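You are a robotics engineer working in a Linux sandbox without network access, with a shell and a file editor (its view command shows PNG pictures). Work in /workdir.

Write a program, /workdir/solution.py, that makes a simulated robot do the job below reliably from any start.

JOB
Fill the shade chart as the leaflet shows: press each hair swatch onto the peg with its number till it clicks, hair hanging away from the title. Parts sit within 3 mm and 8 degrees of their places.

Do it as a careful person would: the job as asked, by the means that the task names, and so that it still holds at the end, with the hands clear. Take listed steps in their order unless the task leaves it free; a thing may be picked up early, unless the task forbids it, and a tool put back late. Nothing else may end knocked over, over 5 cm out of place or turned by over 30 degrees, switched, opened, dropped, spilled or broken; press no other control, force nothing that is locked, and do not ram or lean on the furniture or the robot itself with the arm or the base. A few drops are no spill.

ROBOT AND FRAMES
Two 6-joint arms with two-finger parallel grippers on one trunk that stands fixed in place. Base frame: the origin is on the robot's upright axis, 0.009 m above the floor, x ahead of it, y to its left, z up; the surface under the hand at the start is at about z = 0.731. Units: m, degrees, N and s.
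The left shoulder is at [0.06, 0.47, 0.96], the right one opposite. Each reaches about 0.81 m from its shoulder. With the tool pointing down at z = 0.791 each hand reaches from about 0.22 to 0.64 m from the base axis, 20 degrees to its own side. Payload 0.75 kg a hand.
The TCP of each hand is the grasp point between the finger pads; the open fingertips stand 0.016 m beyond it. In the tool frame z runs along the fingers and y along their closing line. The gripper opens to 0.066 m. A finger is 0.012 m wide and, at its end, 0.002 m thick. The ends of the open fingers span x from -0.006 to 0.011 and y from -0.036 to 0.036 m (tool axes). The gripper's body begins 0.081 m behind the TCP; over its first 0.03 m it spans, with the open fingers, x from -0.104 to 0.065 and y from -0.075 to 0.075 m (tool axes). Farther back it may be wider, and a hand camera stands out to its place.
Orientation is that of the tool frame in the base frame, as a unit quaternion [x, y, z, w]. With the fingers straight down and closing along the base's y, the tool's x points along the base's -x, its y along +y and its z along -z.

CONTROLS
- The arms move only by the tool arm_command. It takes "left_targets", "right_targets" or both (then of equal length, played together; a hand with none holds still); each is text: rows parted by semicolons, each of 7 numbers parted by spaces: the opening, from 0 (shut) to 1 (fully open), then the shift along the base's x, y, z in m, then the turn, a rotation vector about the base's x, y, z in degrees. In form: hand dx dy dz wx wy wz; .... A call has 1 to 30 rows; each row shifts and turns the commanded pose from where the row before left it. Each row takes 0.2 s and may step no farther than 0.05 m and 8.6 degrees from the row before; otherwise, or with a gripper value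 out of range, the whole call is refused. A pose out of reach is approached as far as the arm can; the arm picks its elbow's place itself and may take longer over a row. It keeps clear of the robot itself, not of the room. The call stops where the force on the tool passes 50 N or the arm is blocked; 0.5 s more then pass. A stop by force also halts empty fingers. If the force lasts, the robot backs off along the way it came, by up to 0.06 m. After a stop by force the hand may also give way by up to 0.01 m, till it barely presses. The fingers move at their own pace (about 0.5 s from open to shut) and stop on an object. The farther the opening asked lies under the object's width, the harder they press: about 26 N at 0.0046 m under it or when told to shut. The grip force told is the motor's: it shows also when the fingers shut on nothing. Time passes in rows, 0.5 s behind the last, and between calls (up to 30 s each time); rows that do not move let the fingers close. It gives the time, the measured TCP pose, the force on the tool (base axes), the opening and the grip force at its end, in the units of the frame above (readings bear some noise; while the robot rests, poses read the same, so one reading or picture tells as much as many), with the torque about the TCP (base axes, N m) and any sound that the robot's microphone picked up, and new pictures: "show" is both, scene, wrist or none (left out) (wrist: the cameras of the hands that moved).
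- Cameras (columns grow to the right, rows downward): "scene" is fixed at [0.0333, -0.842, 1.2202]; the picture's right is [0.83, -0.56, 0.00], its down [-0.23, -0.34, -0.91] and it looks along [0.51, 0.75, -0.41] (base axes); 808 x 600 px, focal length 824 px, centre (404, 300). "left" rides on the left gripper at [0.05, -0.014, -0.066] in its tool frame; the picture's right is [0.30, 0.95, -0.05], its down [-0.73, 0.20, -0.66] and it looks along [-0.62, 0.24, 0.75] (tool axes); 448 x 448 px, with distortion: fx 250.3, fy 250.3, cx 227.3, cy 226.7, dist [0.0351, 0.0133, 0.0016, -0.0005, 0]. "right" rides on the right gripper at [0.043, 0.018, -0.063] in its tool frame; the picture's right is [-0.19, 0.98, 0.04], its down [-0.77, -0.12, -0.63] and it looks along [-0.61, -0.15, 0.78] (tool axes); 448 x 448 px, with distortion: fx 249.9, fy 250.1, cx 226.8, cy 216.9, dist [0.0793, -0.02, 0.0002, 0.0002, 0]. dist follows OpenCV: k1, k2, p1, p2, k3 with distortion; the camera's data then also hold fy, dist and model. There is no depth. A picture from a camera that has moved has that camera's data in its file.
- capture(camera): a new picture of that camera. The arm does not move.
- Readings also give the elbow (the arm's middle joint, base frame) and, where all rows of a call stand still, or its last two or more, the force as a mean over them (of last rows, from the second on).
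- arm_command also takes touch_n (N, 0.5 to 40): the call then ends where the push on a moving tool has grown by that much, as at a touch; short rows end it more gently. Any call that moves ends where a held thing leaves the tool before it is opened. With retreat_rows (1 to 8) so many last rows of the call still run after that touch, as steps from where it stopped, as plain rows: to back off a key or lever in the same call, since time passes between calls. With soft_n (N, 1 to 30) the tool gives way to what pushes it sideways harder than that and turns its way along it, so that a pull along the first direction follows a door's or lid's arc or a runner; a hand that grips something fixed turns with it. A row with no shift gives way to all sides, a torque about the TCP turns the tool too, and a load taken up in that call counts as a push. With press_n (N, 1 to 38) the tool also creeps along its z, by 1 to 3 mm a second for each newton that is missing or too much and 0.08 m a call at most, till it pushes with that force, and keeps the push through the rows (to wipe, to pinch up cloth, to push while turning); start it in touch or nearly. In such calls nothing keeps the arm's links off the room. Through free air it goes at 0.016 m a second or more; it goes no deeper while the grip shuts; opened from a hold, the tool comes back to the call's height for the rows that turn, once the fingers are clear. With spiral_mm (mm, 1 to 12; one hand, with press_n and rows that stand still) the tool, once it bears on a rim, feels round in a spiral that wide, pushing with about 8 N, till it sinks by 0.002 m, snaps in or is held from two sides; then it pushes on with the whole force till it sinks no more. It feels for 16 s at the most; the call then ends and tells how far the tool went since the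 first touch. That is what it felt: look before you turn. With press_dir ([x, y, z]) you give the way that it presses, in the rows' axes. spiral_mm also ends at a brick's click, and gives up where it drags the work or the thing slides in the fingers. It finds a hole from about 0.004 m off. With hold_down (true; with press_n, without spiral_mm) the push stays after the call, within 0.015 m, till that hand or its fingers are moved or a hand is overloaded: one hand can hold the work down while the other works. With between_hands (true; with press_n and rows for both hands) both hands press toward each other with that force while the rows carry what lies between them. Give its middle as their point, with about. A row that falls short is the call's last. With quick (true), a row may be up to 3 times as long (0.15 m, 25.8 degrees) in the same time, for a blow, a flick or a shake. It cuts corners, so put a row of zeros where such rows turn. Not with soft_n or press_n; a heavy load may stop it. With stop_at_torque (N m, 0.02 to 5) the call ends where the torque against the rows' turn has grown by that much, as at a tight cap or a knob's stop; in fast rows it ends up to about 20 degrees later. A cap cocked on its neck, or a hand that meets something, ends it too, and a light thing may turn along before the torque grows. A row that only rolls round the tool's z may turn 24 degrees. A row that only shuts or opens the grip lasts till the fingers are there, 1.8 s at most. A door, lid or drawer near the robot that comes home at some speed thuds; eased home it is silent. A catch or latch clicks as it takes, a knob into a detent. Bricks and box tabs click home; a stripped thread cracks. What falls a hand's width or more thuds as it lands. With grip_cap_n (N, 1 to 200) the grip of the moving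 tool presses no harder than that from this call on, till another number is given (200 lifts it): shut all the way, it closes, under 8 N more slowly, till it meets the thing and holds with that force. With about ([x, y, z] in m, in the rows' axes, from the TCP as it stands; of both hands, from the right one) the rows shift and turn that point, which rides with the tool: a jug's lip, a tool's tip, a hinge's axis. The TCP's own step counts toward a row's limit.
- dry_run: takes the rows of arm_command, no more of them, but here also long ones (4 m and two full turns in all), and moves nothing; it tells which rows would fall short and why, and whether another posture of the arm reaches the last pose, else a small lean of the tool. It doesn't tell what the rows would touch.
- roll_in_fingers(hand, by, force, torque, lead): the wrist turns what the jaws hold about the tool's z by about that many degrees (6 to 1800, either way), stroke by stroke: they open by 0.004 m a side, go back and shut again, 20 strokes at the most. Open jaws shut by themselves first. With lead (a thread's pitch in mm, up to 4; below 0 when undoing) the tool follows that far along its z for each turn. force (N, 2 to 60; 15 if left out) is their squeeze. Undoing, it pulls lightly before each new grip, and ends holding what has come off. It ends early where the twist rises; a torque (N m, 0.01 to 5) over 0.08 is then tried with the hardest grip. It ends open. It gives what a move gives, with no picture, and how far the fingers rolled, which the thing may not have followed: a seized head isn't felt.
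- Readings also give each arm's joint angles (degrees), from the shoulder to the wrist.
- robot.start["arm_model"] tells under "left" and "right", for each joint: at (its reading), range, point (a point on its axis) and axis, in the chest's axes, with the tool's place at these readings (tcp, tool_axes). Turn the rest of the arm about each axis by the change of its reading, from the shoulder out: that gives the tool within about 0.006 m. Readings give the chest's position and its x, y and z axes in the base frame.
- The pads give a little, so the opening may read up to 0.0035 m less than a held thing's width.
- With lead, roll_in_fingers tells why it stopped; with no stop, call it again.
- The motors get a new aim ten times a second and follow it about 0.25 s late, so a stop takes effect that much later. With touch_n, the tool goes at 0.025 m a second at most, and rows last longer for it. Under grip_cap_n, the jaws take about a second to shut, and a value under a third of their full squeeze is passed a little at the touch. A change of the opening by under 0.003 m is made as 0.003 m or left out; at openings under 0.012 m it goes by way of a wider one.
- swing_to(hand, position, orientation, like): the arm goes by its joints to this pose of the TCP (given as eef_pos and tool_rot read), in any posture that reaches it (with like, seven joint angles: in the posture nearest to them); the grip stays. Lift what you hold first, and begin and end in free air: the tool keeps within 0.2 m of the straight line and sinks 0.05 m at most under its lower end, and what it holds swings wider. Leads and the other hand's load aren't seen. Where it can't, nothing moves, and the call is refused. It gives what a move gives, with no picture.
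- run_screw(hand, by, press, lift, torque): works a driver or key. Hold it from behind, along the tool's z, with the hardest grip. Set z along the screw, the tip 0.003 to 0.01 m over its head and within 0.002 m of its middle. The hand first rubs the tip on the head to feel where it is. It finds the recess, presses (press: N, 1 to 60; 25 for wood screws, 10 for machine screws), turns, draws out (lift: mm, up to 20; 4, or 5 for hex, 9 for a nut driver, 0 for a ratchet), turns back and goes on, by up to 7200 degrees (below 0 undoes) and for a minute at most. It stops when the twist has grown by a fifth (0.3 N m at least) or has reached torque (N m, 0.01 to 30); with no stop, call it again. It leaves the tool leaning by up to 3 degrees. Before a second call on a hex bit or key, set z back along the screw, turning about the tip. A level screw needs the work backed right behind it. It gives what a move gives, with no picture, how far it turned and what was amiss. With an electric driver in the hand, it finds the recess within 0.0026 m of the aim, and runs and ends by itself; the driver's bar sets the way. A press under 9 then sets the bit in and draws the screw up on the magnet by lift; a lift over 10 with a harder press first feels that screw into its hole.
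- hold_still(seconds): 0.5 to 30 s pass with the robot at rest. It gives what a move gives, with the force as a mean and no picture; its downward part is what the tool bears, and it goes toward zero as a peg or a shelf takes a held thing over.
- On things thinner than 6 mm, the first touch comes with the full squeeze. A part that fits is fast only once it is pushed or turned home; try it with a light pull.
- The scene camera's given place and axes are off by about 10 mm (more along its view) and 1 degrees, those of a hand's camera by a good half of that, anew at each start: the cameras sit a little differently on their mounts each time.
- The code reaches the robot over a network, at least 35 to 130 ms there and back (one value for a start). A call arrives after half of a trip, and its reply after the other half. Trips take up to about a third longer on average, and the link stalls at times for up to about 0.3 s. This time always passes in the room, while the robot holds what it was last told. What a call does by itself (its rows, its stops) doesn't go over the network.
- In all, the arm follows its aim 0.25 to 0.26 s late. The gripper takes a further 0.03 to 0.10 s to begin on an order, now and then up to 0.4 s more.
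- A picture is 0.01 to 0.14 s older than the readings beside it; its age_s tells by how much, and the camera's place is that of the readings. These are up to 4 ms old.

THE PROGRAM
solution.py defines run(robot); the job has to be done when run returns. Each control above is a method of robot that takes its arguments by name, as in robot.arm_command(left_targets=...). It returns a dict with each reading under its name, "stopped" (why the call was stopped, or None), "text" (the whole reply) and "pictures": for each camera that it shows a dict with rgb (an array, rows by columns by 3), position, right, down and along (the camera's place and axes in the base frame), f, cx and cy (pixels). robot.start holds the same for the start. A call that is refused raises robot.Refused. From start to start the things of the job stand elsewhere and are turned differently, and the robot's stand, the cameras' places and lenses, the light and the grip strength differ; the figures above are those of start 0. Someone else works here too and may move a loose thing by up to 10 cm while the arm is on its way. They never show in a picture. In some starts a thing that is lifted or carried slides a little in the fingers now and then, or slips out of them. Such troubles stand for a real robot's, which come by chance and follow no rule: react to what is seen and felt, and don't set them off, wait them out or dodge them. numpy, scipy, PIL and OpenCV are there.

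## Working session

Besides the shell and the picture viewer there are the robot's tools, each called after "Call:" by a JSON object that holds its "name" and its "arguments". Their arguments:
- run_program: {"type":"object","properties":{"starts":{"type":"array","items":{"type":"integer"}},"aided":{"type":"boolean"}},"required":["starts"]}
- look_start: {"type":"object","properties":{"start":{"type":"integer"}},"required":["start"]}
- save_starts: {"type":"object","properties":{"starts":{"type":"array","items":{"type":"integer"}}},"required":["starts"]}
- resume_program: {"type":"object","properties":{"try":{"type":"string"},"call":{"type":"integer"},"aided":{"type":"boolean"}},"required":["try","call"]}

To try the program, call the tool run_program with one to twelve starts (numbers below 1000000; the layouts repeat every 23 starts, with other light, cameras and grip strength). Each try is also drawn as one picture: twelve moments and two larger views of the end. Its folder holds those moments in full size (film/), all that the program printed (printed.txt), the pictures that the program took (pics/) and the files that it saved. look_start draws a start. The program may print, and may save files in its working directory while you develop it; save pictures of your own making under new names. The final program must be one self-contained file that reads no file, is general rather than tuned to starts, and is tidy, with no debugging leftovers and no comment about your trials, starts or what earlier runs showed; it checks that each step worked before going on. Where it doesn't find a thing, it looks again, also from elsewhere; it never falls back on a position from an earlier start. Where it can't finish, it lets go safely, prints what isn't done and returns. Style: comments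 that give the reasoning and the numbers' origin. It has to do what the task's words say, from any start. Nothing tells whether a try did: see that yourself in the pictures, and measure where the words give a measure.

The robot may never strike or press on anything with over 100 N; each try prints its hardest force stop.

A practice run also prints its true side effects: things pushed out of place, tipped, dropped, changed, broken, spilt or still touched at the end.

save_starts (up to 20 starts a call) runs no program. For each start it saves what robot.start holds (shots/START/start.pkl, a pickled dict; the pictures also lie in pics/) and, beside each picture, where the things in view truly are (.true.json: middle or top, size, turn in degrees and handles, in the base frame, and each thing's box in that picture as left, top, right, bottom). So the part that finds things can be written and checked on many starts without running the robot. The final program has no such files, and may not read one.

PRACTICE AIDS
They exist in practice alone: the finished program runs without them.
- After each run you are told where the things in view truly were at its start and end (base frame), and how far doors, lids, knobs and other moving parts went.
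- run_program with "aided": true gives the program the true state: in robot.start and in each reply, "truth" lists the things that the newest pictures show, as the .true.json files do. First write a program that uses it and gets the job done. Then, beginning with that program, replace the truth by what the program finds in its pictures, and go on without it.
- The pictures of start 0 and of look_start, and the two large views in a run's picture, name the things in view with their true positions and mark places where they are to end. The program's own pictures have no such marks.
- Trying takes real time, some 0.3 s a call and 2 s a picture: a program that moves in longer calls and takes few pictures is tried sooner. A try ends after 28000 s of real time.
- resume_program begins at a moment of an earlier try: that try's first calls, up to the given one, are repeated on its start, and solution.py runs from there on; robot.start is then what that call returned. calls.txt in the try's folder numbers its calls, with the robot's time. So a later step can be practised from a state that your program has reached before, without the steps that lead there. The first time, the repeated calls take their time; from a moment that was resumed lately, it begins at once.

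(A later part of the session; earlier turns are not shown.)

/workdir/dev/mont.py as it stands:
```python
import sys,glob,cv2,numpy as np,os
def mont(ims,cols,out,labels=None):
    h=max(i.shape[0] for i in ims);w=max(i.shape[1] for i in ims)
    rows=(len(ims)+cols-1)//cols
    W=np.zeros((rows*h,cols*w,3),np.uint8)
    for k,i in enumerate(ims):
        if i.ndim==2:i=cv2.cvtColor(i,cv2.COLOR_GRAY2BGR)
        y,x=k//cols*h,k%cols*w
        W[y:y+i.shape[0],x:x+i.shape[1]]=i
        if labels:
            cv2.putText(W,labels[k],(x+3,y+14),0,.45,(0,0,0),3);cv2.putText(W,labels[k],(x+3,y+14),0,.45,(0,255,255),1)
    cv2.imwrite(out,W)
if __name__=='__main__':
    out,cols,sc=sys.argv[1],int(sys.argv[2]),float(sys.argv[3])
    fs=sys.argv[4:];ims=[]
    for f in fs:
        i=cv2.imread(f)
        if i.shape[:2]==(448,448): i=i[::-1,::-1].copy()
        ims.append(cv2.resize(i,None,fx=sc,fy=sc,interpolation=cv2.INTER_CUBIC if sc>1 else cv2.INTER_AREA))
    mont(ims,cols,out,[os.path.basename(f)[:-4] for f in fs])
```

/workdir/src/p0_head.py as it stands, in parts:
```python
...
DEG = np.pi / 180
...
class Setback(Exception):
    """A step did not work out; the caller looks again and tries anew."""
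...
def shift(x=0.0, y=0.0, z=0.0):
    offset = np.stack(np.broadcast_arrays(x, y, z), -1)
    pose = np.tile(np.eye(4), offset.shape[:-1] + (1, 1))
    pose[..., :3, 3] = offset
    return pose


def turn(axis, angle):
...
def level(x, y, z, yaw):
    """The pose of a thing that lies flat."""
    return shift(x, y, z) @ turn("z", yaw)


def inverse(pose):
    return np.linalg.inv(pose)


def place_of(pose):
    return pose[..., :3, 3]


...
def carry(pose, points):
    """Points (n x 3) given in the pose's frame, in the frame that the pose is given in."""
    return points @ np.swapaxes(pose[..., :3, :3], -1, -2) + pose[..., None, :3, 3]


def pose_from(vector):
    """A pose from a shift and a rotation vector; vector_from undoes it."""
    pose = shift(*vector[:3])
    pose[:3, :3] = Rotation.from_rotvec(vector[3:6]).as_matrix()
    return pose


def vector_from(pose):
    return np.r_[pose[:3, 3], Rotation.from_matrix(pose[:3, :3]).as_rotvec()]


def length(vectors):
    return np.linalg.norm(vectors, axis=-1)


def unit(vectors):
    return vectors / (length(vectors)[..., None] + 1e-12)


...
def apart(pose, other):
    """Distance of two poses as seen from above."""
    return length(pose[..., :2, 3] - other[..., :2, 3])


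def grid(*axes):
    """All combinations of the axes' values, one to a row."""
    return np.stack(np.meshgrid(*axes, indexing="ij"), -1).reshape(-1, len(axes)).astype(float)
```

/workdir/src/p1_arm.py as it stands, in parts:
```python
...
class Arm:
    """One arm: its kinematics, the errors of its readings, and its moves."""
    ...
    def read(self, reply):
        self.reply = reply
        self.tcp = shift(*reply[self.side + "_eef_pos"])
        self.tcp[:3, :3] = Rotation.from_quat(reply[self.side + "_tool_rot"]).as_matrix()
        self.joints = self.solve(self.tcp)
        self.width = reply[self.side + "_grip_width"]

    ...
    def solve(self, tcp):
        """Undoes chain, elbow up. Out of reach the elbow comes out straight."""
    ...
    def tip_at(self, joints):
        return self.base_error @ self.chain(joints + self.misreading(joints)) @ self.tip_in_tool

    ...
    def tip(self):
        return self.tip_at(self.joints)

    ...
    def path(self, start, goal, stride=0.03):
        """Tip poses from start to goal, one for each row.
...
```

Call:
{"name": "run_program", "arguments": {"starts": [1,2,3,4,5,6,7,8,9,10,11,23], "aided": true}}

```text
start 1: the program ran to its end; ended at 72 s after 56 calls; force stops 0; side effects: none; picture: runs/006_start1/film.png
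truly, at the start (base frame, m): hair swatch middle [0.507, 0.39, 0.748], turned -61.0 degrees; hair swatch middle [0.547, -0.194, 0.748], turned 97.0 degrees; hair swatch middle [0.654, 0.352, 0.748], turned -93.0 degrees; hair swatch middle [0.436, -0.226, 0.748], turned -125.0 degrees; hair swatch middle [0.536, -0.304, 0.748], turned 78.0 degrees; hair swatch middle [0.403, 0.29, 0.748], turned 108.0 degrees; hair swatch middle [0.719, -0.259, 0.748], turned 103.0 degrees; hair swatch middle [0.336, -0.23, 0.748], turned 80.0 degrees; hair swatch middle [0.522, 0.265, 0.748], turned -89.0 degrees; hair swatch middle [0.626, 0.267, 0.748], turned 84.0 degrees; hair swatch middle [0.396, 0.346, 0.748], turned -67.0 degrees; hair swatch middle [0.628, -0.238, 0.748], turned -125.0 degrees; shade chart middle [0.537, 0.049, 0.751], turned -89.0 degrees; chart leaflet middle [0.806, 0.083, 0.871], turned -89.0 degrees
truly, at the end (base frame, m): hair swatch middle [0.507, 0.39, 0.748], turned -61.0 degrees; hair swatch middle [0.547, -0.194, 0.748], turned 97.0 degrees; hair swatch middle [0.654, 0.352, 0.748], turned -93.0 degrees; hair swatch middle [0.436, -0.226, 0.748], turned -125.0 degrees; hair swatch middle [0.536, -0.304, 0.748], turned 78.0 degrees; hair swatch middle [0.403, 0.29, 0.748], turned 108.0 degrees; hair swatch middle [0.719, -0.259, 0.748], turned 103.0 degrees; hair swatch middle [0.336, -0.23, 0.748], turned 80.0 degrees; hair swatch middle [0.522, 0.265, 0.748], turned -89.0 degrees; hair swatch middle [0.626, 0.267, 0.748], turned 84.0 degrees; hair swatch middle [0.396, 0.346, 0.748], turned -67.0 degrees; hair swatch middle [0.628, -0.238, 0.748], turned -125.0 degrees; shade chart middle [0.537, 0.049, 0.751], turned -89.0 degrees

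start 2: the program ran to its end; ended at 78 s after 56 calls; force stops 0; side effects: none; picture: runs/006_start2/film.png
truly, at the start (base frame, m): hair swatch middle [0.404, -0.219, 0.741], turned -146.0 degrees; hair swatch middle [0.632, 0.22, 0.741], turned -106.0 degrees; hair swatch middle [0.486, -0.328, 0.741], turned 110.0 degrees; hair swatch middle [0.642, 0.352, 0.741], turned 85.0 degrees; hair swatch middle [0.518, -0.258, 0.741], turned 90.0 degrees; hair swatch middle [0.324, 0.158, 0.741], turned 100.0 degrees; hair swatch middle [0.342, 0.235, 0.741], turned 119.0 degrees; hair swatch middle [0.692, -0.282, 0.741], turned -113.0 degrees; hair swatch middle [0.606, -0.223, 0.741], turned -59.0 degrees; hair swatch middle [0.301, -0.258, 0.741], turned 105.0 degrees; hair swatch middle [0.54, 0.239, 0.741], turned 90.0 degrees; hair swatch middle [0.539, 0.386, 0.741], turned 96.0 degrees; shade chart middle [0.524, 0.014, 0.744], turned -91.0 degrees
truly, at the end (base frame, m): hair swatch middle [0.404, -0.219, 0.741], turned -146.0 degrees; hair swatch middle [0.632, 0.22, 0.741], turned -106.0 degrees; hair swatch middle [0.486, -0.328, 0.741], turned 110.0 degrees; hair swatch middle [0.642, 0.352, 0.741], turned 85.0 degrees; hair swatch middle [0.518, -0.258, 0.741], turned 90.0 degrees; hair swatch middle [0.324, 0.158, 0.741], turned 100.0 degrees; hair swatch middle [0.342, 0.235, 0.741], turned 119.0 degrees; hair swatch middle [0.692, -0.282, 0.741], turned -113.0 degrees; hair swatch middle [0.606, -0.223, 0.741], turned -59.0 degrees; hair swatch middle [0.301, -0.258, 0.741], turned 105.0 degrees; hair swatch middle [0.54, 0.239, 0.741], turned 90.0 degrees

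start 3: the program ran to its end; ended at 75 s after 56 calls; force stops 0; side effects: none; picture: runs/006_start3/film.png
truly, at the start (base frame, m): hair swatch middle [0.502, -0.308, 0.745], turned -129.0 degrees; hair swatch middle [0.491, -0.219, 0.745], turned 81.0 degrees; hair swatch middle [0.635, 0.173, 0.745], turned -107.0 degrees; hair swatch middle [0.526, -0.365, 0.745], turned -83.0 degrees; hair swatch middle [0.653, 0.301, 0.745], turned -61.0 degrees; hair swatch middle [0.406, -0.201, 0.745], turned -130.0 degrees; hair swatch middle [0.455, 0.222, 0.745], turned -84.0 degrees; hair swatch middle [0.552, 0.227, 0.745], turned 73.0 degrees; hair swatch middle [0.631, -0.301, 0.745], turned -108.0 degrees; hair swatch middle [0.566, 0.328, 0.745], turned -129.0 degrees; hair swatch middle [0.361, 0.193, 0.745], turned -49.0 degrees; hair swatch middle [0.38, -0.348, 0.745], turned -102.0 degrees; shade chart middle [0.529, -0.021, 0.748], turned -99.0 degrees
truly, at the end (base frame, m): hair swatch middle [0.502, -0.308, 0.745], turned -129.0 degrees; hair swatch middle [0.491, -0.219, 0.745], turned 81.0 degrees; hair swatch middle [0.635, 0.173, 0.745], turned -107.0 degrees; hair swatch middle [0.526, -0.365, 0.745], turned -83.0 degrees; hair swatch middle [0.653, 0.301, 0.745], turned -61.0 degrees; hair swatch middle [0.406, -0.201, 0.745], turned -130.0 degrees; hair swatch middle [0.455, 0.222, 0.745], turned -84.0 degrees; hair swatch middle [0.552, 0.227, 0.745], turned 73.0 degrees; hair swatch middle [0.631, -0.301, 0.745], turned -108.0 degrees; hair swatch middle [0.566, 0.328, 0.745], turned -129.0 degrees; hair swatch middle [0.361, 0.193, 0.745], turned -49.0 degrees; hair swatch middle [0.38, -0.348, 0.745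], turned -102.0 degrees

start 4: the program ran to its end; ended at 77 s after 56 calls; force stops 0; side effects: none; picture: runs/006_start4/film.png
truly, at the start (base frame, m): hair swatch middle [0.592, -0.237, 0.74], turned 65.0 degrees; hair swatch middle [0.6, -0.323, 0.74], turned 68.0 degrees; hair swatch middle [0.433, 0.226, 0.74], turned 94.0 degrees; hair swatch middle [0.324, -0.204, 0.74], turned -107.0 degrees; hair swatch middle [0.403, -0.335, 0.74], turned -61.0 degrees; hair swatch middle [0.512, -0.253, 0.74], turned 113.0 degrees; hair swatch middle [0.404, 0.279, 0.74], turned 73.0 degrees; hair swatch middle [0.519, 0.313, 0.74], turned -73.0 degrees; hair swatch middle [0.647, 0.266, 0.74], turned -47.0 degrees; hair swatch middle [0.694, 0.184, 0.74], turned -81.0 degrees; hair swatch middle [0.561, 0.233, 0.74], turned -108.0 degrees; hair swatch middle [0.412, -0.253, 0.74], turned 69.0 degrees; shade chart middle [0.509, -0.01, 0.743], turned -92.0 degrees
truly, at the end (base frame, m): hair swatch middle [0.592, -0.237, 0.74], turned 65.0 degrees; hair swatch middle [0.6, -0.323, 0.74], turned 68.0 degrees; hair swatch middle [0.433, 0.226, 0.74], turned 94.0 degrees; hair swatch middle [0.324, -0.204, 0.74], turned -107.0 degrees; hair swatch middle [0.403, -0.335, 0.74], turned -61.0 degrees; hair swatch middle [0.512, -0.253, 0.74], turned 113.0 degrees; hair swatch middle [0.404, 0.279, 0.74], turned 73.0 degrees; hair swatch middle [0.519, 0.313, 0.74], turned -73.0 degrees; hair swatch middle [0.647, 0.266, 0.74], turned -47.0 degrees; hair swatch middle [0.694, 0.184, 0.74], turned -81.0 degrees; hair swatch middle [0.561, 0.233, 0.74], turned -108.0 degrees; hair swatch middle [0.412, -0.253, 0.74], turned 69.0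 degrees

start 5: the program ran to its end; ended at 74 s after 56 calls; force stops 0; side effects: none; picture: runs/006_start5/film.png
truly, at the start (base frame, m): hair swatch middle [0.348, 0.087, 0.746], turned 103.0 degrees; hair swatch middle [0.664, 0.313, 0.746], turned -86.0 degrees; hair swatch middle [0.406, -0.184, 0.746], turned 96.0 degrees; hair swatch middle [0.511, -0.238, 0.746], turned -80.0 degrees; hair swatch middle [0.708, 0.259, 0.746], turned 101.0 degrees; hair swatch middle [0.523, 0.303, 0.746], turned -67.0 degrees; hair swatch middle [0.511, 0.218, 0.746], turned -93.0 degrees; hair swatch middle [0.603, -0.317, 0.746], turned -102.0 degrees; hair swatch middle [0.628, -0.218, 0.746], turned -93.0 degrees; hair swatch middle [0.427, -0.298, 0.746], turned -104.0 degrees; hair swatch middle [0.353, -0.245, 0.746], turned 60.0 degrees; hair swatch middle [0.303, 0.307, 0.746], turned -97.0 degrees; shade chart middle [0.537, 0.025, 0.749], turned -87.0 degrees
truly, at the end (base frame, m): hair swatch middle [0.348, 0.087, 0.746], turned 103.0 degrees; hair swatch middle [0.664, 0.313, 0.746], turned -86.0 degrees; hair swatch middle [0.406, -0.184, 0.746], turned 96.0 degrees; hair swatch middle [0.511, -0.238, 0.746], turned -80.0 degrees; hair swatch middle [0.708, 0.259, 0.746], turned 101.0 degrees; hair swatch middle [0.523, 0.303, 0.746], turned -67.0 degrees; hair swatch middle [0.511, 0.218, 0.746], turned -93.0 degrees; hair swatch middle [0.603, -0.317, 0.746], turned -102.0 degrees; hair swatch middle [0.628, -0.218, 0.746], turned -93.0 degrees; hair swatch middle [0.427, -0.298, 0.746], turned -104.0 degrees; hair swatch middle [0.353, -0.245, 0.746], turned 60.0 degrees; hair swatch middle [0.303, 0.307, 0.746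], turned -97.0 degrees

start 6: the program ran to its end; ended at 75 s after 56 calls; force stops 0; side effects: none; picture: runs/006_start6/film.png
truly, at the start (base frame, m): hair swatch middle [0.532, -0.349, 0.741], turned 79.0 degrees; hair swatch middle [0.55, 0.308, 0.741], turned -115.0 degrees; hair swatch middle [0.549, -0.196, 0.741], turned -78.0 degrees; hair swatch middle [0.445, -0.219, 0.741], turned -145.0 degrees; hair swatch middle [0.361, -0.287, 0.741], turned 61.0 degrees; hair swatch middle [0.625, 0.258, 0.741], turned -111.0 degrees; hair swatch middle [0.496, 0.373, 0.741], turned -79.0 degrees; hair swatch middle [0.695, -0.202, 0.741], turned -144.0 degrees; hair swatch middle [0.428, 0.241, 0.741], turned -74.0 degrees; hair swatch middle [0.426, 0.304, 0.741], turned -69.0 degrees; hair swatch middle [0.538, 0.247, 0.741], turned -80.0 degrees; hair swatch middle [0.644, -0.283, 0.741], turned -118.0 degrees; shade chart middle [0.545, 0.015, 0.744], turned -87.0 degrees
truly, at the end (base frame, m): hair swatch middle [0.532, -0.349, 0.741], turned 79.0 degrees; hair swatch middle [0.55, 0.308, 0.741], turned -115.0 degrees; hair swatch middle [0.549, -0.196, 0.741], turned -78.0 degrees; hair swatch middle [0.445, -0.219, 0.741], turned -145.0 degrees; hair swatch middle [0.361, -0.287, 0.741], turned 61.0 degrees; hair swatch middle [0.625, 0.258, 0.741], turned -111.0 degrees; hair swatch middle [0.496, 0.373, 0.741], turned -79.0 degrees; hair swatch middle [0.695, -0.202, 0.741], turned -144.0 degrees; hair swatch middle [0.428, 0.241, 0.741], turned -74.0 degrees; hair swatch middle [0.426, 0.304, 0.741], turned -69.0 degrees; hair swatch middle [0.538, 0.247, 0.741], turned -80.0 degrees; hair swatch middle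 [0.644, -0.283, 0.741], turned -118.0 degrees

start 7: the program ran to its end; ended at 71 s after 56 calls; force stops 0; side effects: none; picture: runs/006_start7/film.png
truly, at the start (base frame, m): hair swatch middle [0.526, -0.194, 0.748], turned -90.0 degrees; hair swatch middle [0.53, 0.252, 0.748], turned 87.0 degrees; hair swatch middle [0.382, -0.19, 0.748], turned 90.0 degrees; hair swatch middle [0.348, 0.253, 0.748], turned -102.0 degrees; hair swatch middle [0.634, 0.243, 0.748], turned -116.0 degrees; hair swatch middle [0.59, -0.299, 0.748], turned -125.0 degrees; hair swatch middle [0.639, 0.334, 0.748], turned 107.0 degrees; hair swatch middle [0.321, -0.243, 0.748], turned 90.0 degrees; hair swatch middle [0.541, 0.329, 0.748], turned -108.0 degrees; hair swatch middle [0.444, 0.267, 0.748], turned -72.0 degrees; hair swatch middle [0.489, -0.288, 0.748], turned 106.0 degrees; hair swatch middle [0.654, -0.219, 0.748], turned 51.0 degrees; shade chart middle [0.518, 0.017, 0.751], turned -95.0 degrees
truly, at the end (base frame, m): hair swatch middle [0.526, -0.194, 0.748], turned -90.0 degrees; hair swatch middle [0.53, 0.252, 0.748], turned 87.0 degrees; hair swatch middle [0.382, -0.19, 0.748], turned 90.0 degrees; hair swatch middle [0.348, 0.253, 0.748], turned -102.0 degrees; hair swatch middle [0.634, 0.243, 0.748], turned -116.0 degrees; hair swatch middle [0.59, -0.299, 0.748], turned -125.0 degrees; hair swatch middle [0.639, 0.334, 0.748], turned 107.0 degrees; hair swatch middle [0.321, -0.243, 0.748], turned 90.0 degrees; hair swatch middle [0.541, 0.329, 0.748], turned -108.0 degrees; hair swatch middle [0.444, 0.267, 0.748], turned -72.0 degrees; hair swatch middle [0.489, -0.288, 0.748], turned 106.0 degrees; hair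 swatch middle [0.654, -0.219, 0.748], turned 51.0 degrees

start 8: the program ran to its end; ended at 75 s after 56 calls; force stops 0; side effects: none; picture: runs/006_start8/film.png
truly, at the start (base frame, m): hair swatch middle [0.473, 0.206, 0.745], turned -69.0 degrees; hair swatch middle [0.682, 0.286, 0.745], turned 104.0 degrees; hair swatch middle [0.596, -0.364, 0.745], turned -128.0 degrees; hair swatch middle [0.311, -0.163, 0.745], turned -98.0 degrees; hair swatch middle [0.648, 0.22, 0.745], turned -122.0 degrees; hair swatch middle [0.334, -0.296, 0.745], turned -93.0 degrees; hair swatch middle [0.562, 0.303, 0.745], turned 63.0 degrees; hair swatch middle [0.506, -0.252, 0.745], turned 81.0 degrees; hair swatch middle [0.468, -0.316, 0.745], turned 87.0 degrees; hair swatch middle [0.558, 0.187, 0.745], turned -94.0 degrees; hair swatch middle [0.59, -0.287, 0.745], turned 88.0 degrees; hair swatch middle [0.354, 0.202, 0.745], turned 89.0 degrees; shade chart middle [0.541, -0.023, 0.748], turned -96.0 degrees
truly, at the end (base frame, m): hair swatch middle [0.473, 0.206, 0.745], turned -69.0 degrees; hair swatch middle [0.682, 0.286, 0.745], turned 104.0 degrees; hair swatch middle [0.596, -0.364, 0.745], turned -128.0 degrees; hair swatch middle [0.311, -0.163, 0.745], turned -98.0 degrees; hair swatch middle [0.648, 0.22, 0.745], turned -122.0 degrees; hair swatch middle [0.334, -0.296, 0.745], turned -93.0 degrees; hair swatch middle [0.562, 0.303, 0.745], turned 63.0 degrees; hair swatch middle [0.506, -0.252, 0.745], turned 81.0 degrees; hair swatch middle [0.468, -0.316, 0.745], turned 87.0 degrees; hair swatch middle [0.558, 0.187, 0.745], turned -94.0 degrees; hair swatch middle [0.59, -0.287, 0.745], turned 88.0 degrees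; hair swatch middle [0.354, 0.202, 0.745], turned 89.0 degrees

start 9: the program ran to its end; ended at 75 s after 56 calls; force stops 0; side effects: none; picture: runs/006_start9/film.png
truly, at the start (base frame, m): hair swatch middle [0.395, 0.249, 0.749], turned 90.0 degrees; hair swatch middle [0.642, 0.349, 0.749], turned 102.0 degrees; hair swatch middle [0.402, -0.284, 0.749], turned -119.0 degrees; hair swatch middle [0.496, 0.259, 0.749], turned -65.0 degrees; hair swatch middle [0.334, -0.168, 0.749], turned -111.0 degrees; hair swatch middle [0.527, 0.32, 0.749], turned -79.0 degrees; hair swatch middle [0.341, -0.249, 0.749], turned 124.0 degrees; hair swatch middle [0.633, -0.306, 0.749], turned -65.0 degrees; hair swatch middle [0.527, -0.226, 0.749], turned -88.0 degrees; hair swatch middle [0.386, 0.386, 0.749], turned -113.0 degrees; hair swatch middle [0.665, -0.234, 0.749], turned 93.0 degrees; hair swatch middle [0.606, 0.256, 0.749], turned -108.0 degrees; shade chart middle [0.527, 0.031, 0.752], turned -89.0 degrees
truly, at the end (base frame, m): hair swatch middle [0.395, 0.249, 0.749], turned 90.0 degrees; hair swatch middle [0.642, 0.349, 0.749], turned 102.0 degrees; hair swatch middle [0.402, -0.284, 0.749], turned -119.0 degrees; hair swatch middle [0.496, 0.259, 0.749], turned -65.0 degrees; hair swatch middle [0.334, -0.168, 0.749], turned -111.0 degrees; hair swatch middle [0.527, 0.32, 0.749], turned -79.0 degrees; hair swatch middle [0.341, -0.249, 0.749], turned 124.0 degrees; hair swatch middle [0.633, -0.306, 0.749], turned -65.0 degrees; hair swatch middle [0.527, -0.226, 0.749], turned -88.0 degrees; hair swatch middle [0.665, -0.234, 0.749], turned 93.0 degrees; hair swatch middle [0.606, 0.256, 0.749], turned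 -108.0 degrees

start 10: the program ran to its end; ended at 75 s after 56 calls; force stops 0; side effects: none; picture: runs/006_start10/film.png
truly, at the start (base frame, m): hair swatch middle [0.694, 0.32, 0.746], turned -66.0 degrees; hair swatch middle [0.547, 0.268, 0.746], turned -111.0 degrees; hair swatch middle [0.333, 0.278, 0.746], turned 87.0 degrees; hair swatch middle [0.41, -0.216, 0.746], turned -121.0 degrees; hair swatch middle [0.505, -0.23, 0.746], turned 78.0 degrees; hair swatch middle [0.426, -0.3, 0.746], turned 88.0 degrees; hair swatch middle [0.646, 0.23, 0.746], turned 103.0 degrees; hair swatch middle [0.608, -0.293, 0.746], turned -109.0 degrees; hair swatch middle [0.62, -0.217, 0.746], turned -120.0 degrees; hair swatch middle [0.455, 0.246, 0.746], turned -79.0 degrees; hair swatch middle [0.302, -0.209, 0.746], turned -109.0 degrees; hair swatch middle [0.507, 0.361, 0.746], turned -116.0 degrees; shade chart middle [0.52, 0.019, 0.749], turned -91.0 degrees
truly, at the end (base frame, m): hair swatch middle [0.694, 0.32, 0.746], turned -66.0 degrees; hair swatch middle [0.547, 0.268, 0.746], turned -111.0 degrees; hair swatch middle [0.333, 0.278, 0.746], turned 87.0 degrees; hair swatch middle [0.41, -0.216, 0.746], turned -121.0 degrees; hair swatch middle [0.505, -0.23, 0.746], turned 78.0 degrees; hair swatch middle [0.426, -0.3, 0.746], turned 88.0 degrees; hair swatch middle [0.646, 0.23, 0.746], turned 103.0 degrees; hair swatch middle [0.608, -0.293, 0.746], turned -109.0 degrees; hair swatch middle [0.62, -0.217, 0.746], turned -120.0 degrees; hair swatch middle [0.455, 0.246, 0.746], turned -79.0 degrees; hair swatch middle [0.302, -0.209, 0.746], turned -109.0 degrees; hair swatch middle [0.507, 0.361, 0.746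], turned -116.0 degrees

start 11: the program ran to its end; ended at 72 s after 56 calls; force stops 0; side effects: none; picture: runs/006_start11/film.png
truly, at the start (base frame, m): hair swatch middle [0.55, -0.148, 0.745], turned 113.0 degrees; hair swatch middle [0.735, -0.23, 0.745], turned -100.0 degrees; hair swatch middle [0.657, -0.146, 0.745], turned -95.0 degrees; hair swatch middle [0.508, 0.255, 0.745], turned -77.0 degrees; hair swatch middle [0.382, -0.231, 0.745], turned 115.0 degrees; hair swatch middle [0.465, -0.204, 0.745], turned -101.0 degrees; hair swatch middle [0.498, 0.416, 0.745], turned 77.0 degrees; hair swatch middle [0.629, 0.397, 0.745], turned 125.0 degrees; hair swatch middle [0.545, -0.259, 0.745], turned -53.0 degrees; hair swatch middle [0.32, 0.175, 0.745], turned 123.0 degrees; hair swatch middle [0.6, 0.295, 0.745], turned 71.0 degrees; hair swatch middle [0.34, 0.337, 0.745], turned -73.0 degrees; shade chart middle [0.539, 0.059, 0.749], turned -84.0 degrees
truly, at the end (base frame, m): hair swatch middle [0.55, -0.148, 0.745], turned 113.0 degrees; hair swatch middle [0.735, -0.23, 0.745], turned -100.0 degrees; hair swatch middle [0.657, -0.146, 0.745], turned -95.0 degrees; hair swatch middle [0.508, 0.255, 0.745], turned -77.0 degrees; hair swatch middle [0.382, -0.231, 0.745], turned 115.0 degrees; hair swatch middle [0.465, -0.204, 0.745], turned -101.0 degrees; hair swatch middle [0.498, 0.416, 0.745], turned 77.0 degrees; hair swatch middle [0.629, 0.397, 0.745], turned 125.0 degrees; hair swatch middle [0.545, -0.259, 0.745], turned -53.0 degrees; hair swatch middle [0.32, 0.175, 0.745], turned 123.0 degrees; hair swatch middle [0.6, 0.295, 0.745], turned 71.0 degrees; shade chart middle [0.539, 0.059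, 0.749], turned -84.0 degrees

start 23: the program ran to its end; ended at 71 s after 56 calls; force stops 0; side effects: none; picture: runs/006_start23/film.png
truly, at the start (base frame, m): hair swatch middle [0.73, -0.325, 0.739], turned -100.0 degrees; hair swatch middle [0.631, -0.328, 0.739], turned -94.0 degrees; hair swatch middle [0.654, 0.241, 0.739], turned 123.0 degrees; hair swatch middle [0.557, 0.213, 0.739], turned 71.0 degrees; hair swatch middle [0.611, 0.136, 0.739], turned 58.0 degrees; hair swatch middle [0.355, -0.357, 0.739], turned -75.0 degrees; hair swatch middle [0.526, 0.117, 0.739], turned -72.0 degrees; hair swatch middle [0.431, 0.134, 0.739], turned -65.0 degrees; hair swatch middle [0.53, -0.284, 0.739], turned -68.0 degrees; hair swatch middle [0.31, -0.207, 0.739], turned -114.0 degrees; hair swatch middle [0.465, -0.429, 0.739], turned -101.0 degrees; hair swatch middle [0.344, 0.141, 0.739], turned 117.0 degrees; shade chart middle [0.532, -0.084, 0.742], turned -90.0 degrees
truly, at the end (base frame, m): hair swatch middle [0.73, -0.325, 0.739], turned -100.0 degrees; hair swatch middle [0.631, -0.328, 0.739], turned -94.0 degrees; hair swatch middle [0.557, 0.213, 0.739], turned 71.0 degrees; hair swatch middle [0.611, 0.136, 0.739], turned 58.0 degrees; hair swatch middle [0.355, -0.357, 0.739], turned -75.0 degrees; hair swatch middle [0.526, 0.117, 0.739], turned -72.0 degrees; hair swatch middle [0.431, 0.134, 0.739], turned -65.0 degrees; hair swatch middle [0.53, -0.284, 0.739], turned -68.0 degrees; hair swatch middle [0.31, -0.207, 0.739], turned -114.0 degrees; hair swatch middle [0.465, -0.429, 0.739], turned -101.0 degrees; hair swatch middle [0.344, 0.141, 0.739], turned 117.0 degrees; shade chart middle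 [0.532, -0.084, 0.742], turned -90.0 degrees
```

```bash
cd /workdir && cat > src/p2_see.py <<'E'
# ---------------------------------------------------------------------------
# Seeing: outlines of known shapes are fitted to the edges in a hand camera's picture
# ---------------------------------------------------------------------------

# Points on an outline, the way it runs there, the way out of the shape, and whether the inside
# is brighter (1), darker (-1) or only different (0).
Outline = namedtuple("Outline", "points along outward contrast")
# A fitted pose; for each outline point whether it is in sight and whether an edge lies on it;
# and how firmly the edges hold the pose (an information matrix).
Fit = namedtuple("Fit", "pose outline seen found firmness")


def stroke(start, end, count, outward, contrast):
    points = np.linspace(start, end, count)
    same = np.ones((count, 1))
    return Outline(points, same * unit(points[-1] - points[0]), same * outward,
                   np.full(count, contrast))


def join(outlines):
    return Outline(*(np.concatenate(part) for part in zip(*outlines)))


def select(outline, keep):
    return Outline(*(part[keep] for part in outline))


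def blocks(normals, limits, eye, points):
    """Whether the convex body (normals . p <= limits) lies between the eye and each point."""
    gap = limits - points @ normals.T
    rate = (eye - points) @ normals.T + 1e-12
    enter = np.where(rate < 0, gap / rate, 0).max(-1)
    leave = np.where(rate > 0, gap / rate, 1).min(-1)
    return np.maximum(enter, 0) < np.minimum(leave, 1)


# A finger is a wedge. In the tip's frame: where its far, near, inner and outer face end, and how
# they flare toward the wrist. Measured from the fingers' outlines in the hand cameras.
FINGER_END = np.array([-0.0045, 0.0054, 0.0, 0.002])
FINGER_FLARE = np.array([-0.342, 0.210, 0.090, 0.413])


def finger_point(x_face, y_face, side, width, height):
    faces = FINGER_END + FINGER_FLARE * height
    return np.array([faces[x_face], side * (width / 2 + faces[y_face]), -height])


def finger_outline(width):
    strokes = []
    for side in (1, -1):
        for x_face, y_face, outward in ((0, 2, [-1, -side, 0]), (1, 3, [1, 0, 0.3])):
            ends = [finger_point(x_face, y_face, side, width, h) for h in (0.002, 0.026)]
            strokes.append(stroke(*ends, 16, outward, -1))
        middle = side * width / 2 * Y
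        strokes.append(stroke(middle - 0.0035 * X, middle + 0.004 * X, 10, [0, -side, 1], -1))
    return join(strokes)


class View:
    """A hand camera's picture, with the arm's state when it was taken."""

    def __init__(self, picture, arm):
        self.picture, self.arm = picture, arm
        self.rgb = picture["rgb"].astype(np.float32)
        self.joints, self.width = arm.joints, arm.width
        self.locate()

    def locate(self):
        self.tip = self.arm.tip_at(self.joints)
        self.pose = self.tip @ self.arm.camera

    def pixels(self, points):
        """OpenCV's lens model; points far outside the view get a pixel outside the picture."""
        lens = self.picture
        k1, k2, p1, p2 = lens.get("dist", np.zeros(5))[:4]
        ray = (points - place_of(self.pose)) @ self.pose[:3, :3]
        depth = np.maximum(ray[..., 2], 0.65 * length(ray[..., :2]) + 1e-6)
        x, y = ray[..., 0] / depth, ray[..., 1] / depth
        r2 = x * x + y * y
        radial = 1 + k1 * r2 + k2 * r2 * r2
        column = lens["f"] * (x * radial + 2 * p1 * x * y + p2 * (r2 + 2 * x * x))
        row = lens.get("fy", lens["f"]) * (y * radial + 2 * p2 * x * y + p1 * (r2 + 2 * y * y))
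        return np.stack([column + lens["cx"], row + lens["cy"]], -1)

    def sample(self, pixels, image=None):
        image = self.rgb if image is None else image
        where = pixels.astype(np.float32).reshape(-1, *pixels.shape[-2:])
        values = cv2.remap(image, where, None, cv2.INTER_LINEAR, borderMode=cv2.BORDER_REPLICATE)
        return values.reshape(pixels.shape[:-1] + image.shape[2:])

    def colours(self, points):
        return self.sample(self.pixels(points))

    def frames(self, points):
        pixels = self.pixels(points)
        return ((pixels > 3) & (pixels < np.array(self.rgb.shape[1::-1]) - 4)).all(-1)

    def shows(self, points):
        """In the picture and not behind a finger (grown by 1 mm, except on its inner face)."""
        shown = self.frames(points)
        local = (points - place_of(self.tip)) @ self.tip[:3, :3]
        outward = np.array([-1, 1, -1, 1])
        for side in (1, -1):
            normals = (np.array([X, X, side * Y, side * Y]) + np.outer(FINGER_FLARE, Z))
            limits = FINGER_END + [-0.001, 0.001, self.width / 2, self.width / 2 + 0.001]
            shown &= ~blocks(np.vstack([normals * outward[:, None], Z]),
                             np.r_[limits * outward, 0.001], place_of(self.arm.camera), local)
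        return shown


def edge_normals(view, outline, pose):
    points = carry(pose, outline.points)
    pixels = view.pixels(points)
    along = unit(view.pixels(carry(pose, outline.points + 1e-4 * outline.along)) - pixels)
    outward = view.pixels(carry(pose, outline.points + 1e-4 * outline.outward)) - pixels
    normals = along[:, ::-1] * [-1, 1]
    return pixels, along, normals * np.where((normals * outward).sum(1) < 0, -1, 1)[:, None]


def find_edges(view, outline, pose, reach):
    """For each outline point the best edge across it, within reach pixels."""
    pixels, along, normals = edge_normals(view, outline, pose)
    steps = np.arange(-reach - 1.5, reach + 1.6, 0.5)
    line = pixels[:, None] + normals[:, None] * steps[:, None]
    profile = np.mean([view.sample(line + k * along[:, None]) for k in range(-2, 3)], 0)
    drop = (profile[:, :-4] + profile[:, 1:-3] - profile[:, 3:-1] - profile[:, 4:]) / 2
    contrast = outline.contrast[:, None]
    strength = np.where(contrast == 0, length(drop) / 3**0.5, drop.mean(-1) * contrast)
    before, here, after = strength[:, :-2], strength[:, 1:-1], strength[:, 2:]
    # Three grey levels are above the grain. Strength saturates, so that bold print nearby does
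    # not draw the outline off a faint edge.
    peak = (here >= before) & (here > after) & (here > 3)
    merit = peak * here / (np.abs(here) + 10) * np.exp(-(steps[3:-3] / reach) ** 2)
    best = np.arange(len(pixels)), merit.argmax(1)
    between = (before - after)[best] / (2 * (before - 2 * here + after)[best] - 1e-6)
    offset = steps[3:-3][best[1]] + 0.5 * np.clip(between, -1, 1)
    weight = peak[best] * here[best] / (np.abs(here[best]) + 10)
    return pixels + normals * offset[:, None], normals, weight


def fit_outline(view, shape, expected, spread, reach, start=None, occluded=True):
    """Moves a shape till its outline lies on the picture's edges.

    shape(eye) gives the outline as seen from a point in its own frame. spread tells how far
    (shift, turn; own axes) the pose may be from the expected one. The search for edges begins
    reach pixels wide and narrows down.
    """
    pose = expected if start is None else start
    prior = np.diag(np.asarray(spread, float) ** -2)
    nudges = np.array([pose_from(1e-5 * step) for step in np.eye(6)])
    for width in [*np.geomspace(max(reach, 2), 2, 5), 2]:
        outline = shape(place_of(inverse(pose) @ view.pose))
        seen = (view.shows if occluded else view.frames)(carry(pose, outline.points))
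        edges, normals, weight = find_edges(view, outline, pose, round(2 * width) / 2)
        for _ in range(4):
            pixels = view.pixels(carry(pose, outline.points))
            miss = ((edges - pixels) * normals).sum(1)
            slopes = ((view.pixels(carry(pose @ nudges, outline.points)) - pixels)
                      * normals).sum(-1) / 1e-5
            trust = seen * weight / ((width / 4) ** 2 + miss**2)
            firmness = (slopes * trust) @ slopes.T
            pull = slopes @ (trust * miss) - prior @ vector_from(inverse(expected) @ pose)
            pose = pose @ pose_from(np.linalg.solve(firmness + prior, pull))
    return Fit(pose, outline, seen, seen & (weight > 0) & (np.abs(miss) < 1.1), firmness)


def support(fit, part=True):
    """The share of the outline in sight (or of a part of it) that lies on edges."""
    return (fit.found & part).sum() / max((fit.seen & part).sum(), 1)


def scan(view, outline, centre, radius, yaws, cell):
    """Tries a flat-lying outline at all places round a centre. Gives (score, pose), best first.

    The picture is redrawn as seen from above, and only the directions of its edges are kept,
    so that light and colour cast don't matter. Outline points with and without a known
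    contrast may lie at different heights, so each kind gets a drawing of its own.
    """
    margin = int(length(outline.points[:, :2]).max() / cell) + 3
    steps = np.arange(-int(radius / cell) - margin, int(radius / cell) + margin + 1) * cell
    plane = (grid(steps, steps, [0]) + centre).reshape(len(steps), len(steps), 3)
    signed = outline.contrast != 0
    layers = []
    for kind in (signed, ~signed):
        points = plane + Z * outline.points[kind, 2].mean()
        drawing = cv2.GaussianBlur(np.log(view.colours(points) + 20), (0, 0), 0.7)
        slope = (cv2.Sobel(drawing, -1, 0, 1) + 1j * cv2.Sobel(drawing, -1, 1, 0)) / 8
        slope *= view.shows(points)[..., None]
        faint = 0.015**2    # steps in brightness of 1.5 % a cell count half
        if kind is signed:
            layer = slope.mean(-1) / np.sqrt(np.abs(slope.mean(-1)) ** 2 + faint)
        else:
            layer = (slope**2).mean(-1) / ((np.abs(slope) ** 2).mean(-1) + faint)
        layers += [layer.real, layer.imag]
    layers = np.stack(layers, -1).astype(np.float32)
    scores = []
    for yaw in yaws:
        cells = np.round(carry(turn("z", yaw), outline.points)[:, :2] / cell).astype(int) + margin
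        angle = np.arctan2(outline.outward[:, 1], outline.outward[:, 0]) + yaw
        wanted = [-outline.contrast * np.cos(angle), -outline.contrast * np.sin(angle),
                  ~signed * np.cos(2 * angle), ~signed * np.sin(2 * angle)]
        stencil = np.zeros((2 * margin + 1, 2 * margin + 1, 4), np.float32)
        np.add.at(stencil, tuple(cells.T), np.transpose(wanted) / len(cells))
        scores.append(cv2.matchTemplate(layers, stencil, cv2.TM_CCORR))
    best, which = np.max(scores, 0), np.argmax(scores, 0)
    peaks = np.argwhere((best == cv2.dilate(best, np.ones((7, 7)))) & (best > 0.02))
    peaks = sorted(map(tuple, peaks), key=lambda peak: -best[peak])[:40]
    return [(best[i, j], level(*plane[i + margin, j + margin], yaws[which[i, j]]))
            for i, j in peaks]


def locate_camera(arm, views):
    """Finds where the camera truly sits, from where it sees the fingers.

    The median of several pictures keeps the fingers and blurs the room away. The data give the
    camera's place within about 6 mm and 0.6 degrees.
    """
    picture = dict(views[0].picture, rgb=np.median([view.rgb for view in views], 0))
    view, outline = View(picture, arm), finger_outline(views[0].width)
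    normals = edge_normals(view, outline, view.tip)[2]
    shade = np.log(cv2.GaussianBlur(view.rgb.max(-1), (0, 0), 2) + 20)
    tries = view.tip @ shift(*grid(*[np.linspace(-0.02, 0.02, 29)] * 3).T)
    pixels = view.pixels(carry(tries, outline.points))
    step = view.sample(pixels + 4 * normals, shade) - view.sample(pixels - 4 * normals, shade)
    fit = fit_outline(view, lambda eye: outline, view.tip, [0.005] * 3 + [0.5 * DEG] * 3, 10,
                      start=tries[step.mean(1).argmax()], occluded=False)
    if support(fit) < 0.7:
        raise Setback(f"the {arm.side} camera does not make out its fingers")
    arm.camera = inverse(fit.pose) @ view.pose
    for view in views:
        view.locate()


E
cat > src/p3_things.py <<'E'
# ---------------------------------------------------------------------------
# The kit. Its proportions were measured from pictures, for a chart 0.32 m wide; the true size
# is found at each start. Frames: x toward the title (away from the hair), y to the left, z up.
# The chart's origin is the middle of its face, a swatch's the middle of its clip's underside.
# ---------------------------------------------------------------------------

BOARD = np.array([0.135, 0.160, 0.008])     # half sizes, as are the next four
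PEG = np.array([0.003, 0.006, 0.0035])
CLIP = np.array([0.009, 0.012, 0.0085])
STRIPE = np.array([0.0367, 0.0162])         # the grey field under each swatch
CHIP = np.array([0.0082, 0.0097])           # the colour sample beside it
# The pegs in the leaflet's order: row by row, beginning at the title.
PEGS = grid(0.0858 - 0.0775 * np.arange(3), 0.1240 - 0.07454 * np.arange(4), [0])
STRIPE_AT = np.array([-0.0242, 0, 0])       # from the peg, as are the next two
CHIP_AT = np.array([-0.0215, -0.0290, 0])
NUMBER_AT = np.array([0.0, -0.0330, 0])
TITLE_FROM = 0.1106
BEVEL = 0.0014
HAIR_END = -0.0576


def hair_sections(share):
    """Middles and half axes of the tuft's oval cross-sections, from root (0) to end (1)."""
    def curve(*values):
        return np.polyval(np.polyfit([0, 0.5, 1], values, 2), share)
    middles = np.stack([-0.010 - 0.046 * share, 0 * share, curve(0.0052, 0.0041, 0.0014)], 1)
    halves = np.stack([0 * share, curve(0.0075, 0.0125, 0.0162), curve(0.0037, 0.004, 0.003)], 1)
    return middles, halves


HAIR_MIDDLES, HAIR_HALVES = hair_sections(np.linspace(0.08, 0.9, 20))


def rectangle(middle, half, corner, counts, contrast):
    strokes = []
    for axis, other, size, span, count in zip((X, Y), (Y, X), half, half[1::-1], counts):
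        for side in (1, -1):
            centre, run = middle + side * size * axis, (span - corner) * other
            strokes.append(stroke(centre - run, centre + run, count, side * axis, contrast))
    return join(strokes)


def chart_outline(scale):
    parts = [rectangle(np.zeros(3), BOARD, 0.005, (40, 34), 0),
             stroke([TITLE_FROM, -0.155, 0], [TITLE_FROM, 0.155, 0], 60, -X, -1)]
    for peg in PEGS:
        parts.append(rectangle(peg + STRIPE_AT, STRIPE, 0.006, (4, 12), -1))
        parts.append(rectangle(peg + CHIP_AT, CHIP, 0.004, (5, 4), 0))
    outline = join(parts)
    return outline._replace(points=outline.points * scale)


def clip_outline(eye):
    """The clip's silhouette, and the creases round its top, which is its brightest face."""
    middle, strokes = CLIP * Z, []
    for run, first, second in itertools.product(range(3), (1, -1), (1, -1)):
        faces = np.array([first * np.eye(3)[run - 1], second * np.eye(3)[run - 2]])
        facing = faces @ (eye - middle) > np.abs(faces) @ CLIP
        outward, along = faces.sum(0), np.eye(3)[run]
        axis = middle + outward * (CLIP - BEVEL)
        if facing.sum() == 1:
            across = unit(np.cross(along, eye - axis))
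            outward = across * np.sign(across @ outward)
            centre = axis + BEVEL * outward
        elif facing.all() and outward[2] > 0:
            centre, outward = axis + BEVEL * unit(outward), outward - 2 * Z
        else:
            continue
        span = along * (CLIP - 0.0025)
        on_top = faces.sum(0)[2] > 0
        strokes.append(stroke(centre - span, centre + span, 10 if on_top else 5, outward,
                              int(on_top)))
    return join(strokes)


def hair_outline(eye):
    sides = []
    for side in (1, -1):
        rim = HAIR_MIDDLES
        for _ in range(2):
            along = unit(np.gradient(rim, axis=0))
            outward = side * unit(np.cross(along, eye - rim))
            rim = HAIR_MIDDLES + HAIR_HALVES * unit(HAIR_HALVES * outward)
        sides.append(Outline(rim, along, outward, np.zeros(len(rim), int)))
    return join(sides + [stroke([HAIR_END, -0.009, 0.0014], [HAIR_END, 0.009, 0.0014], 6, -X, 0)])


def box_blocks(middle, half, eye, points):
    return blocks(np.vstack([np.eye(3), -np.eye(3)]), np.r_[half + middle, half - middle],
                  eye, points)


def tuft_blocks(eye, points):
    normals = np.array([X, -X, Y + 0.19 * X, -Y + 0.19 * X, Z - 0.06 * X, -Z])
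    return blocks(normals, np.array([-0.009, -HAIR_END, 0.007, 0.007, 0.010, 0]), eye, points)


def swatch_outline(eye, scale):
    eye = eye / scale
    clip, hair = clip_outline(eye), hair_outline(eye)
    outline = join([select(clip, ~tuft_blocks(eye, clip.points)),
                    select(hair, ~box_blocks(CLIP * Z, CLIP + 0.001, eye, hair.points))])
    return outline._replace(points=outline.points * scale)


E
cat > dev/off.py <<'E'
import sys,pickle,glob,json,time,os
sys.path.insert(0,'/workdir/dev')
from mont import mont
for f in sorted(glob.glob('/workdir/src/p*.py')): exec(compile(open(f).read(),f,'exec'))
np.set_printoptions(precision=2,suppress=True,linewidth=220)
class FakeRobot: pass
def load(run):
    L=pickle.load(open(f'{run}/log.pkl','rb'))
    for n,k,d in L:
        for p in (d.get('pictures') or {}).values(): p['rgb']=cv2.imdecode(p['rgb'],1)
    return L
def survey(s):
    L=load(f'/workdir/runs/006_start{s}');r=FakeRobot();r.start=L[0][2]
    arms={h:Arm(r,h) for h in ('left','right')};V=[]
    for n,k,d in L[1:]:
        if n=='capture':
            V.append(View(d['pictures'][k['camera']],arms[k['camera']]));V[-1].truth=d['truth']
        else:
            for a in arms.values(): a.read(d)
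    return arms,V,r.start['truth'],L
STARTS=[1,2,3,4,5,6,7,8,9,10,11,23]
E
cat > /tmp/a.py <<'E'
exec(open('/workdir/dev/off.py').read())
out={}
for s in STARTS:
    arms,V,T,L=survey(s);t0=time.time()
    c=[t for t in T if t['name']=='shade chart'][0];k=c['size'][0]/.32
    C=level(*c['centre'][:2],c['foot_top_z'][0]+.016*k,(c['yaw']+90)*DEG)
    for a in arms.values():
        c0=a.camera;vs=[v for v in V if v.arm is a];locate_camera(a,vs[:6])
        v=vs[5];res=[]
        for kk in (.92,.96,1,1.04,1.08):
            res+=[(sc,p,kk) for sc,p in scan(v,chart_outline(kk),np.array([.52,0,.75]),.16,np.arange(-21,22,3)*DEG,.003)[:2]]
        res.sort(key=lambda r:-r[0]);sc,p,kk=res[0]
        f=fit_outline(v,lambda e:chart_outline(kk),p,[.02]*3+[.1]*3,8)
        print(s,a.side,vector_from(inverse(c0)@a.camera)*[1e3,1e3,1e3,57,57,57],place_of(a.camera)*1e3,'scan',[(round(float(r[0]),2),int(apart(r[1],C)*1000)) for r in res[:4]],kk,round(k,2),'sup %.2f'%support(f),f.found.sum(),'%.1fs'%(time.time()-t0))
E
python3 /tmp/a.py
```

```text
1 left [ 0.96 -0.04  3.24  0.21  0.41 -0.6 ] [ 46.47  -8.75 -80.88] scan [(0.4, 16), (0.35, 86), (0.27, 28), (0.25, 14)] 1.08 1.07 sup 0.98 655 1.3s
1 right [-2.35  4.02  0.76 -0.77  0.54 -0.21] [ 38.46  15.22 -85.16] scan [(0.37, 17), (0.37, 71), (0.26, 75), (0.26, 30)] 1.08 1.07 sup 0.99 523 2.4s
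2 left [-0.82  2.22 -5.99  0.71 -0.19 -0.02] [ 49.94 -16.08 -85.58] scan [(0.5, 25), (0.5, 52), (0.42, 28), (0.4, 55)] 1 1.07 sup 0.97 555 2.0s
2 right [-2.49 -1.52 -0.58  0.53 -0.41  0.75] [ 43.65   6.64 -81.46] scan [(0.43, 8), (0.37, 70), (0.36, 11), (0.35, 86)] 1.04 1.07 sup 0.98 664 3.5s
3 left [-3.43  0.17  2.24 -0.01 -0.36 -0.02] [ 49.05 -13.38 -79.57] scan [(0.58, 2), (0.56, 72), (0.48, 2), (0.45, 75)] 0.92 0.93 sup 0.99 625 1.2s
3 right [-0.5   0.94  3.62 -0.36  0.2  -0.24] [ 42.25  16.43 -77.06] scan [(0.34, 33), (0.34, 69), (0.26, 60), (0.26, 6)] 0.92 0.93 sup 0.50 344 2.5s
4 left [ 3.48  1.07 -1.04 -0.09  0.02 -0.02] [ 46.93 -12.54 -81.69] scan [(0.33, 31), (0.29, 4), (0.23, 37), (0.22, 5)] 0.92 0.93 sup 0.51 319 1.2s
4 right [-4.88  4.14  1.73 -0.17 -0.18  0.35] [ 39.82   8.07 -80.07] scan [(0.66, 17), (0.51, 86), (0.41, 18), (0.35, 86)] 0.92 0.93 sup 1.00 735 2.5s
5 left [-0.22  6.63 -1.79 -0.09  0.1   0.06] [ 45.68 -12.67 -86.69] scan [(0.47, 19), (0.39, 54), (0.37, 21), (0.31, 85)] 0.92 0.95 sup 0.99 699 1.3s
5 right [-3.99 -2.68  5.12 -0.53 -0.35  0.22] [ 43.     9.64 -71.99] scan [(0.57, 2), (0.54, 70), (0.44, 5), (0.42, 70)] 0.92 0.95 sup 0.99 668 2.7s
6 left [ 2.79  1.64 -5.41 -0.12  0.09 -0.22] [ 49.27 -12.77 -87.72] scan [(0.59, 21), (0.49, 21), (0.48, 89), (0.42, 20)] 0.96 1.03 sup 0.99 688 1.3s
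6 right [-4.67 -2.5   5.71  0.02  0.15 -0.62] [ 44.52   0.92 -76.41] scan [(0.66, 6), (0.54, 84), (0.53, 9), (0.47, 84)] 1.04 1.03 sup 0.99 698 2.5s
7 left [-2.37 -0.1  14.57 -0.6  -0.01  0.09] [ 38.05  -5.39 -67.62] scan [(0.41, 64), (0.39, 15), (0.39, 68), (0.39, 17)] 0.96 1.01 sup 0.84 564 1.2s
7 right [-1.95 -1.83 -0.74 -0.03  0.2   0.06] [ 45.36  15.59 -79.46] scan [(0.47, 23), (0.41, 84), (0.35, 74), (0.32, 20)] 1.08 1.01 sup 1.00 627 3.1s
8 left [-0.96 -1.78  8.28 -0.19 -0.07 -0.39] [ 48.84 -10.92 -75.64] scan [(0.53, 11), (0.53, 67), (0.51, 15), (0.49, 71)] 1.04 1.02 sup 0.99 599 1.6s
8 right [ 2.2  -2.7   0.96  0.07  0.46  0.2 ] [ 47.09  13.56 -76.25] scan [(0.37, 42), (0.37, 43), (0.34, 101), (0.34, 97)] 0.96 1.02 sup 0.55 380 3.0s
9 left [-1.07  1.39 -2.69 -0.75  0.15  0.02] [ 46.5  -11.03 -84.91] scan [(0.57, 20), (0.56, 20), (0.49, 78), (0.47, 85)] 1.08 0.99 sup 0.97 684 1.2s
9 right [ 1.16 -3.85 -1.93 -0.03  0.28 -0.64] [ 47.91  15.27 -82.89] scan [(0.53, 6), (0.53, 79), (0.44, 6), (0.42, 79)] 1 0.99 sup 0.99 598 2.4s
10 left [-5.63  0.24  0.93 -0.18 -0.58 -0.02] [ 39.86 -18.05 -77.64] scan [(0.41, 25), (0.38, 53), (0.37, 25), (0.36, 56)] 1.04 1.03 sup 1.00 610 1.1s
10 right [-2.19 -2.21  2.    0.19 -0.08  0.37] [ 49.22  13.23 -74.81] scan [(0.41, 16), (0.39, 24), (0.38, 16), (0.38, 78)] 0.96 1.03 sup 0.96 576 2.3s
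11 left [-1.01 -1.58 -0.43 -0.31  0.14 -0.16] [ 40.55 -15.02 -77.77] scan [(0.51, 2), (0.48, 77), (0.45, 2), (0.44, 74)] 1.04 1.02 sup 0.99 715 1.3s
11 right [-2.55  1.56  0.55  0.41 -0.13  0.29] [ 43.59  14.09 -81.74] scan [(0.41, 74), (0.38, 4), (0.37, 74), (0.35, 74)] 1 1.02 sup 0.78 542 2.6s
23 left [ 9.17  3.36  8.62 -0.39  0.39  0.24] [ 38.23  -3.58 -77.7 ] scan [(0.57, 15), (0.49, 81), (0.41, 15), (0.34, 81)] 0.92 0.95 sup 1.00 599 1.1s
23 right [ 2.15 -0.27  5.92  0.88  0.45 -0.24] [ 46.3   17.29 -76.88] scan [(0.53, 21), (0.46, 55), (0.4, 25), (0.35, 58)] 0.92 0.95 sup 0.99 674 2.3s
```

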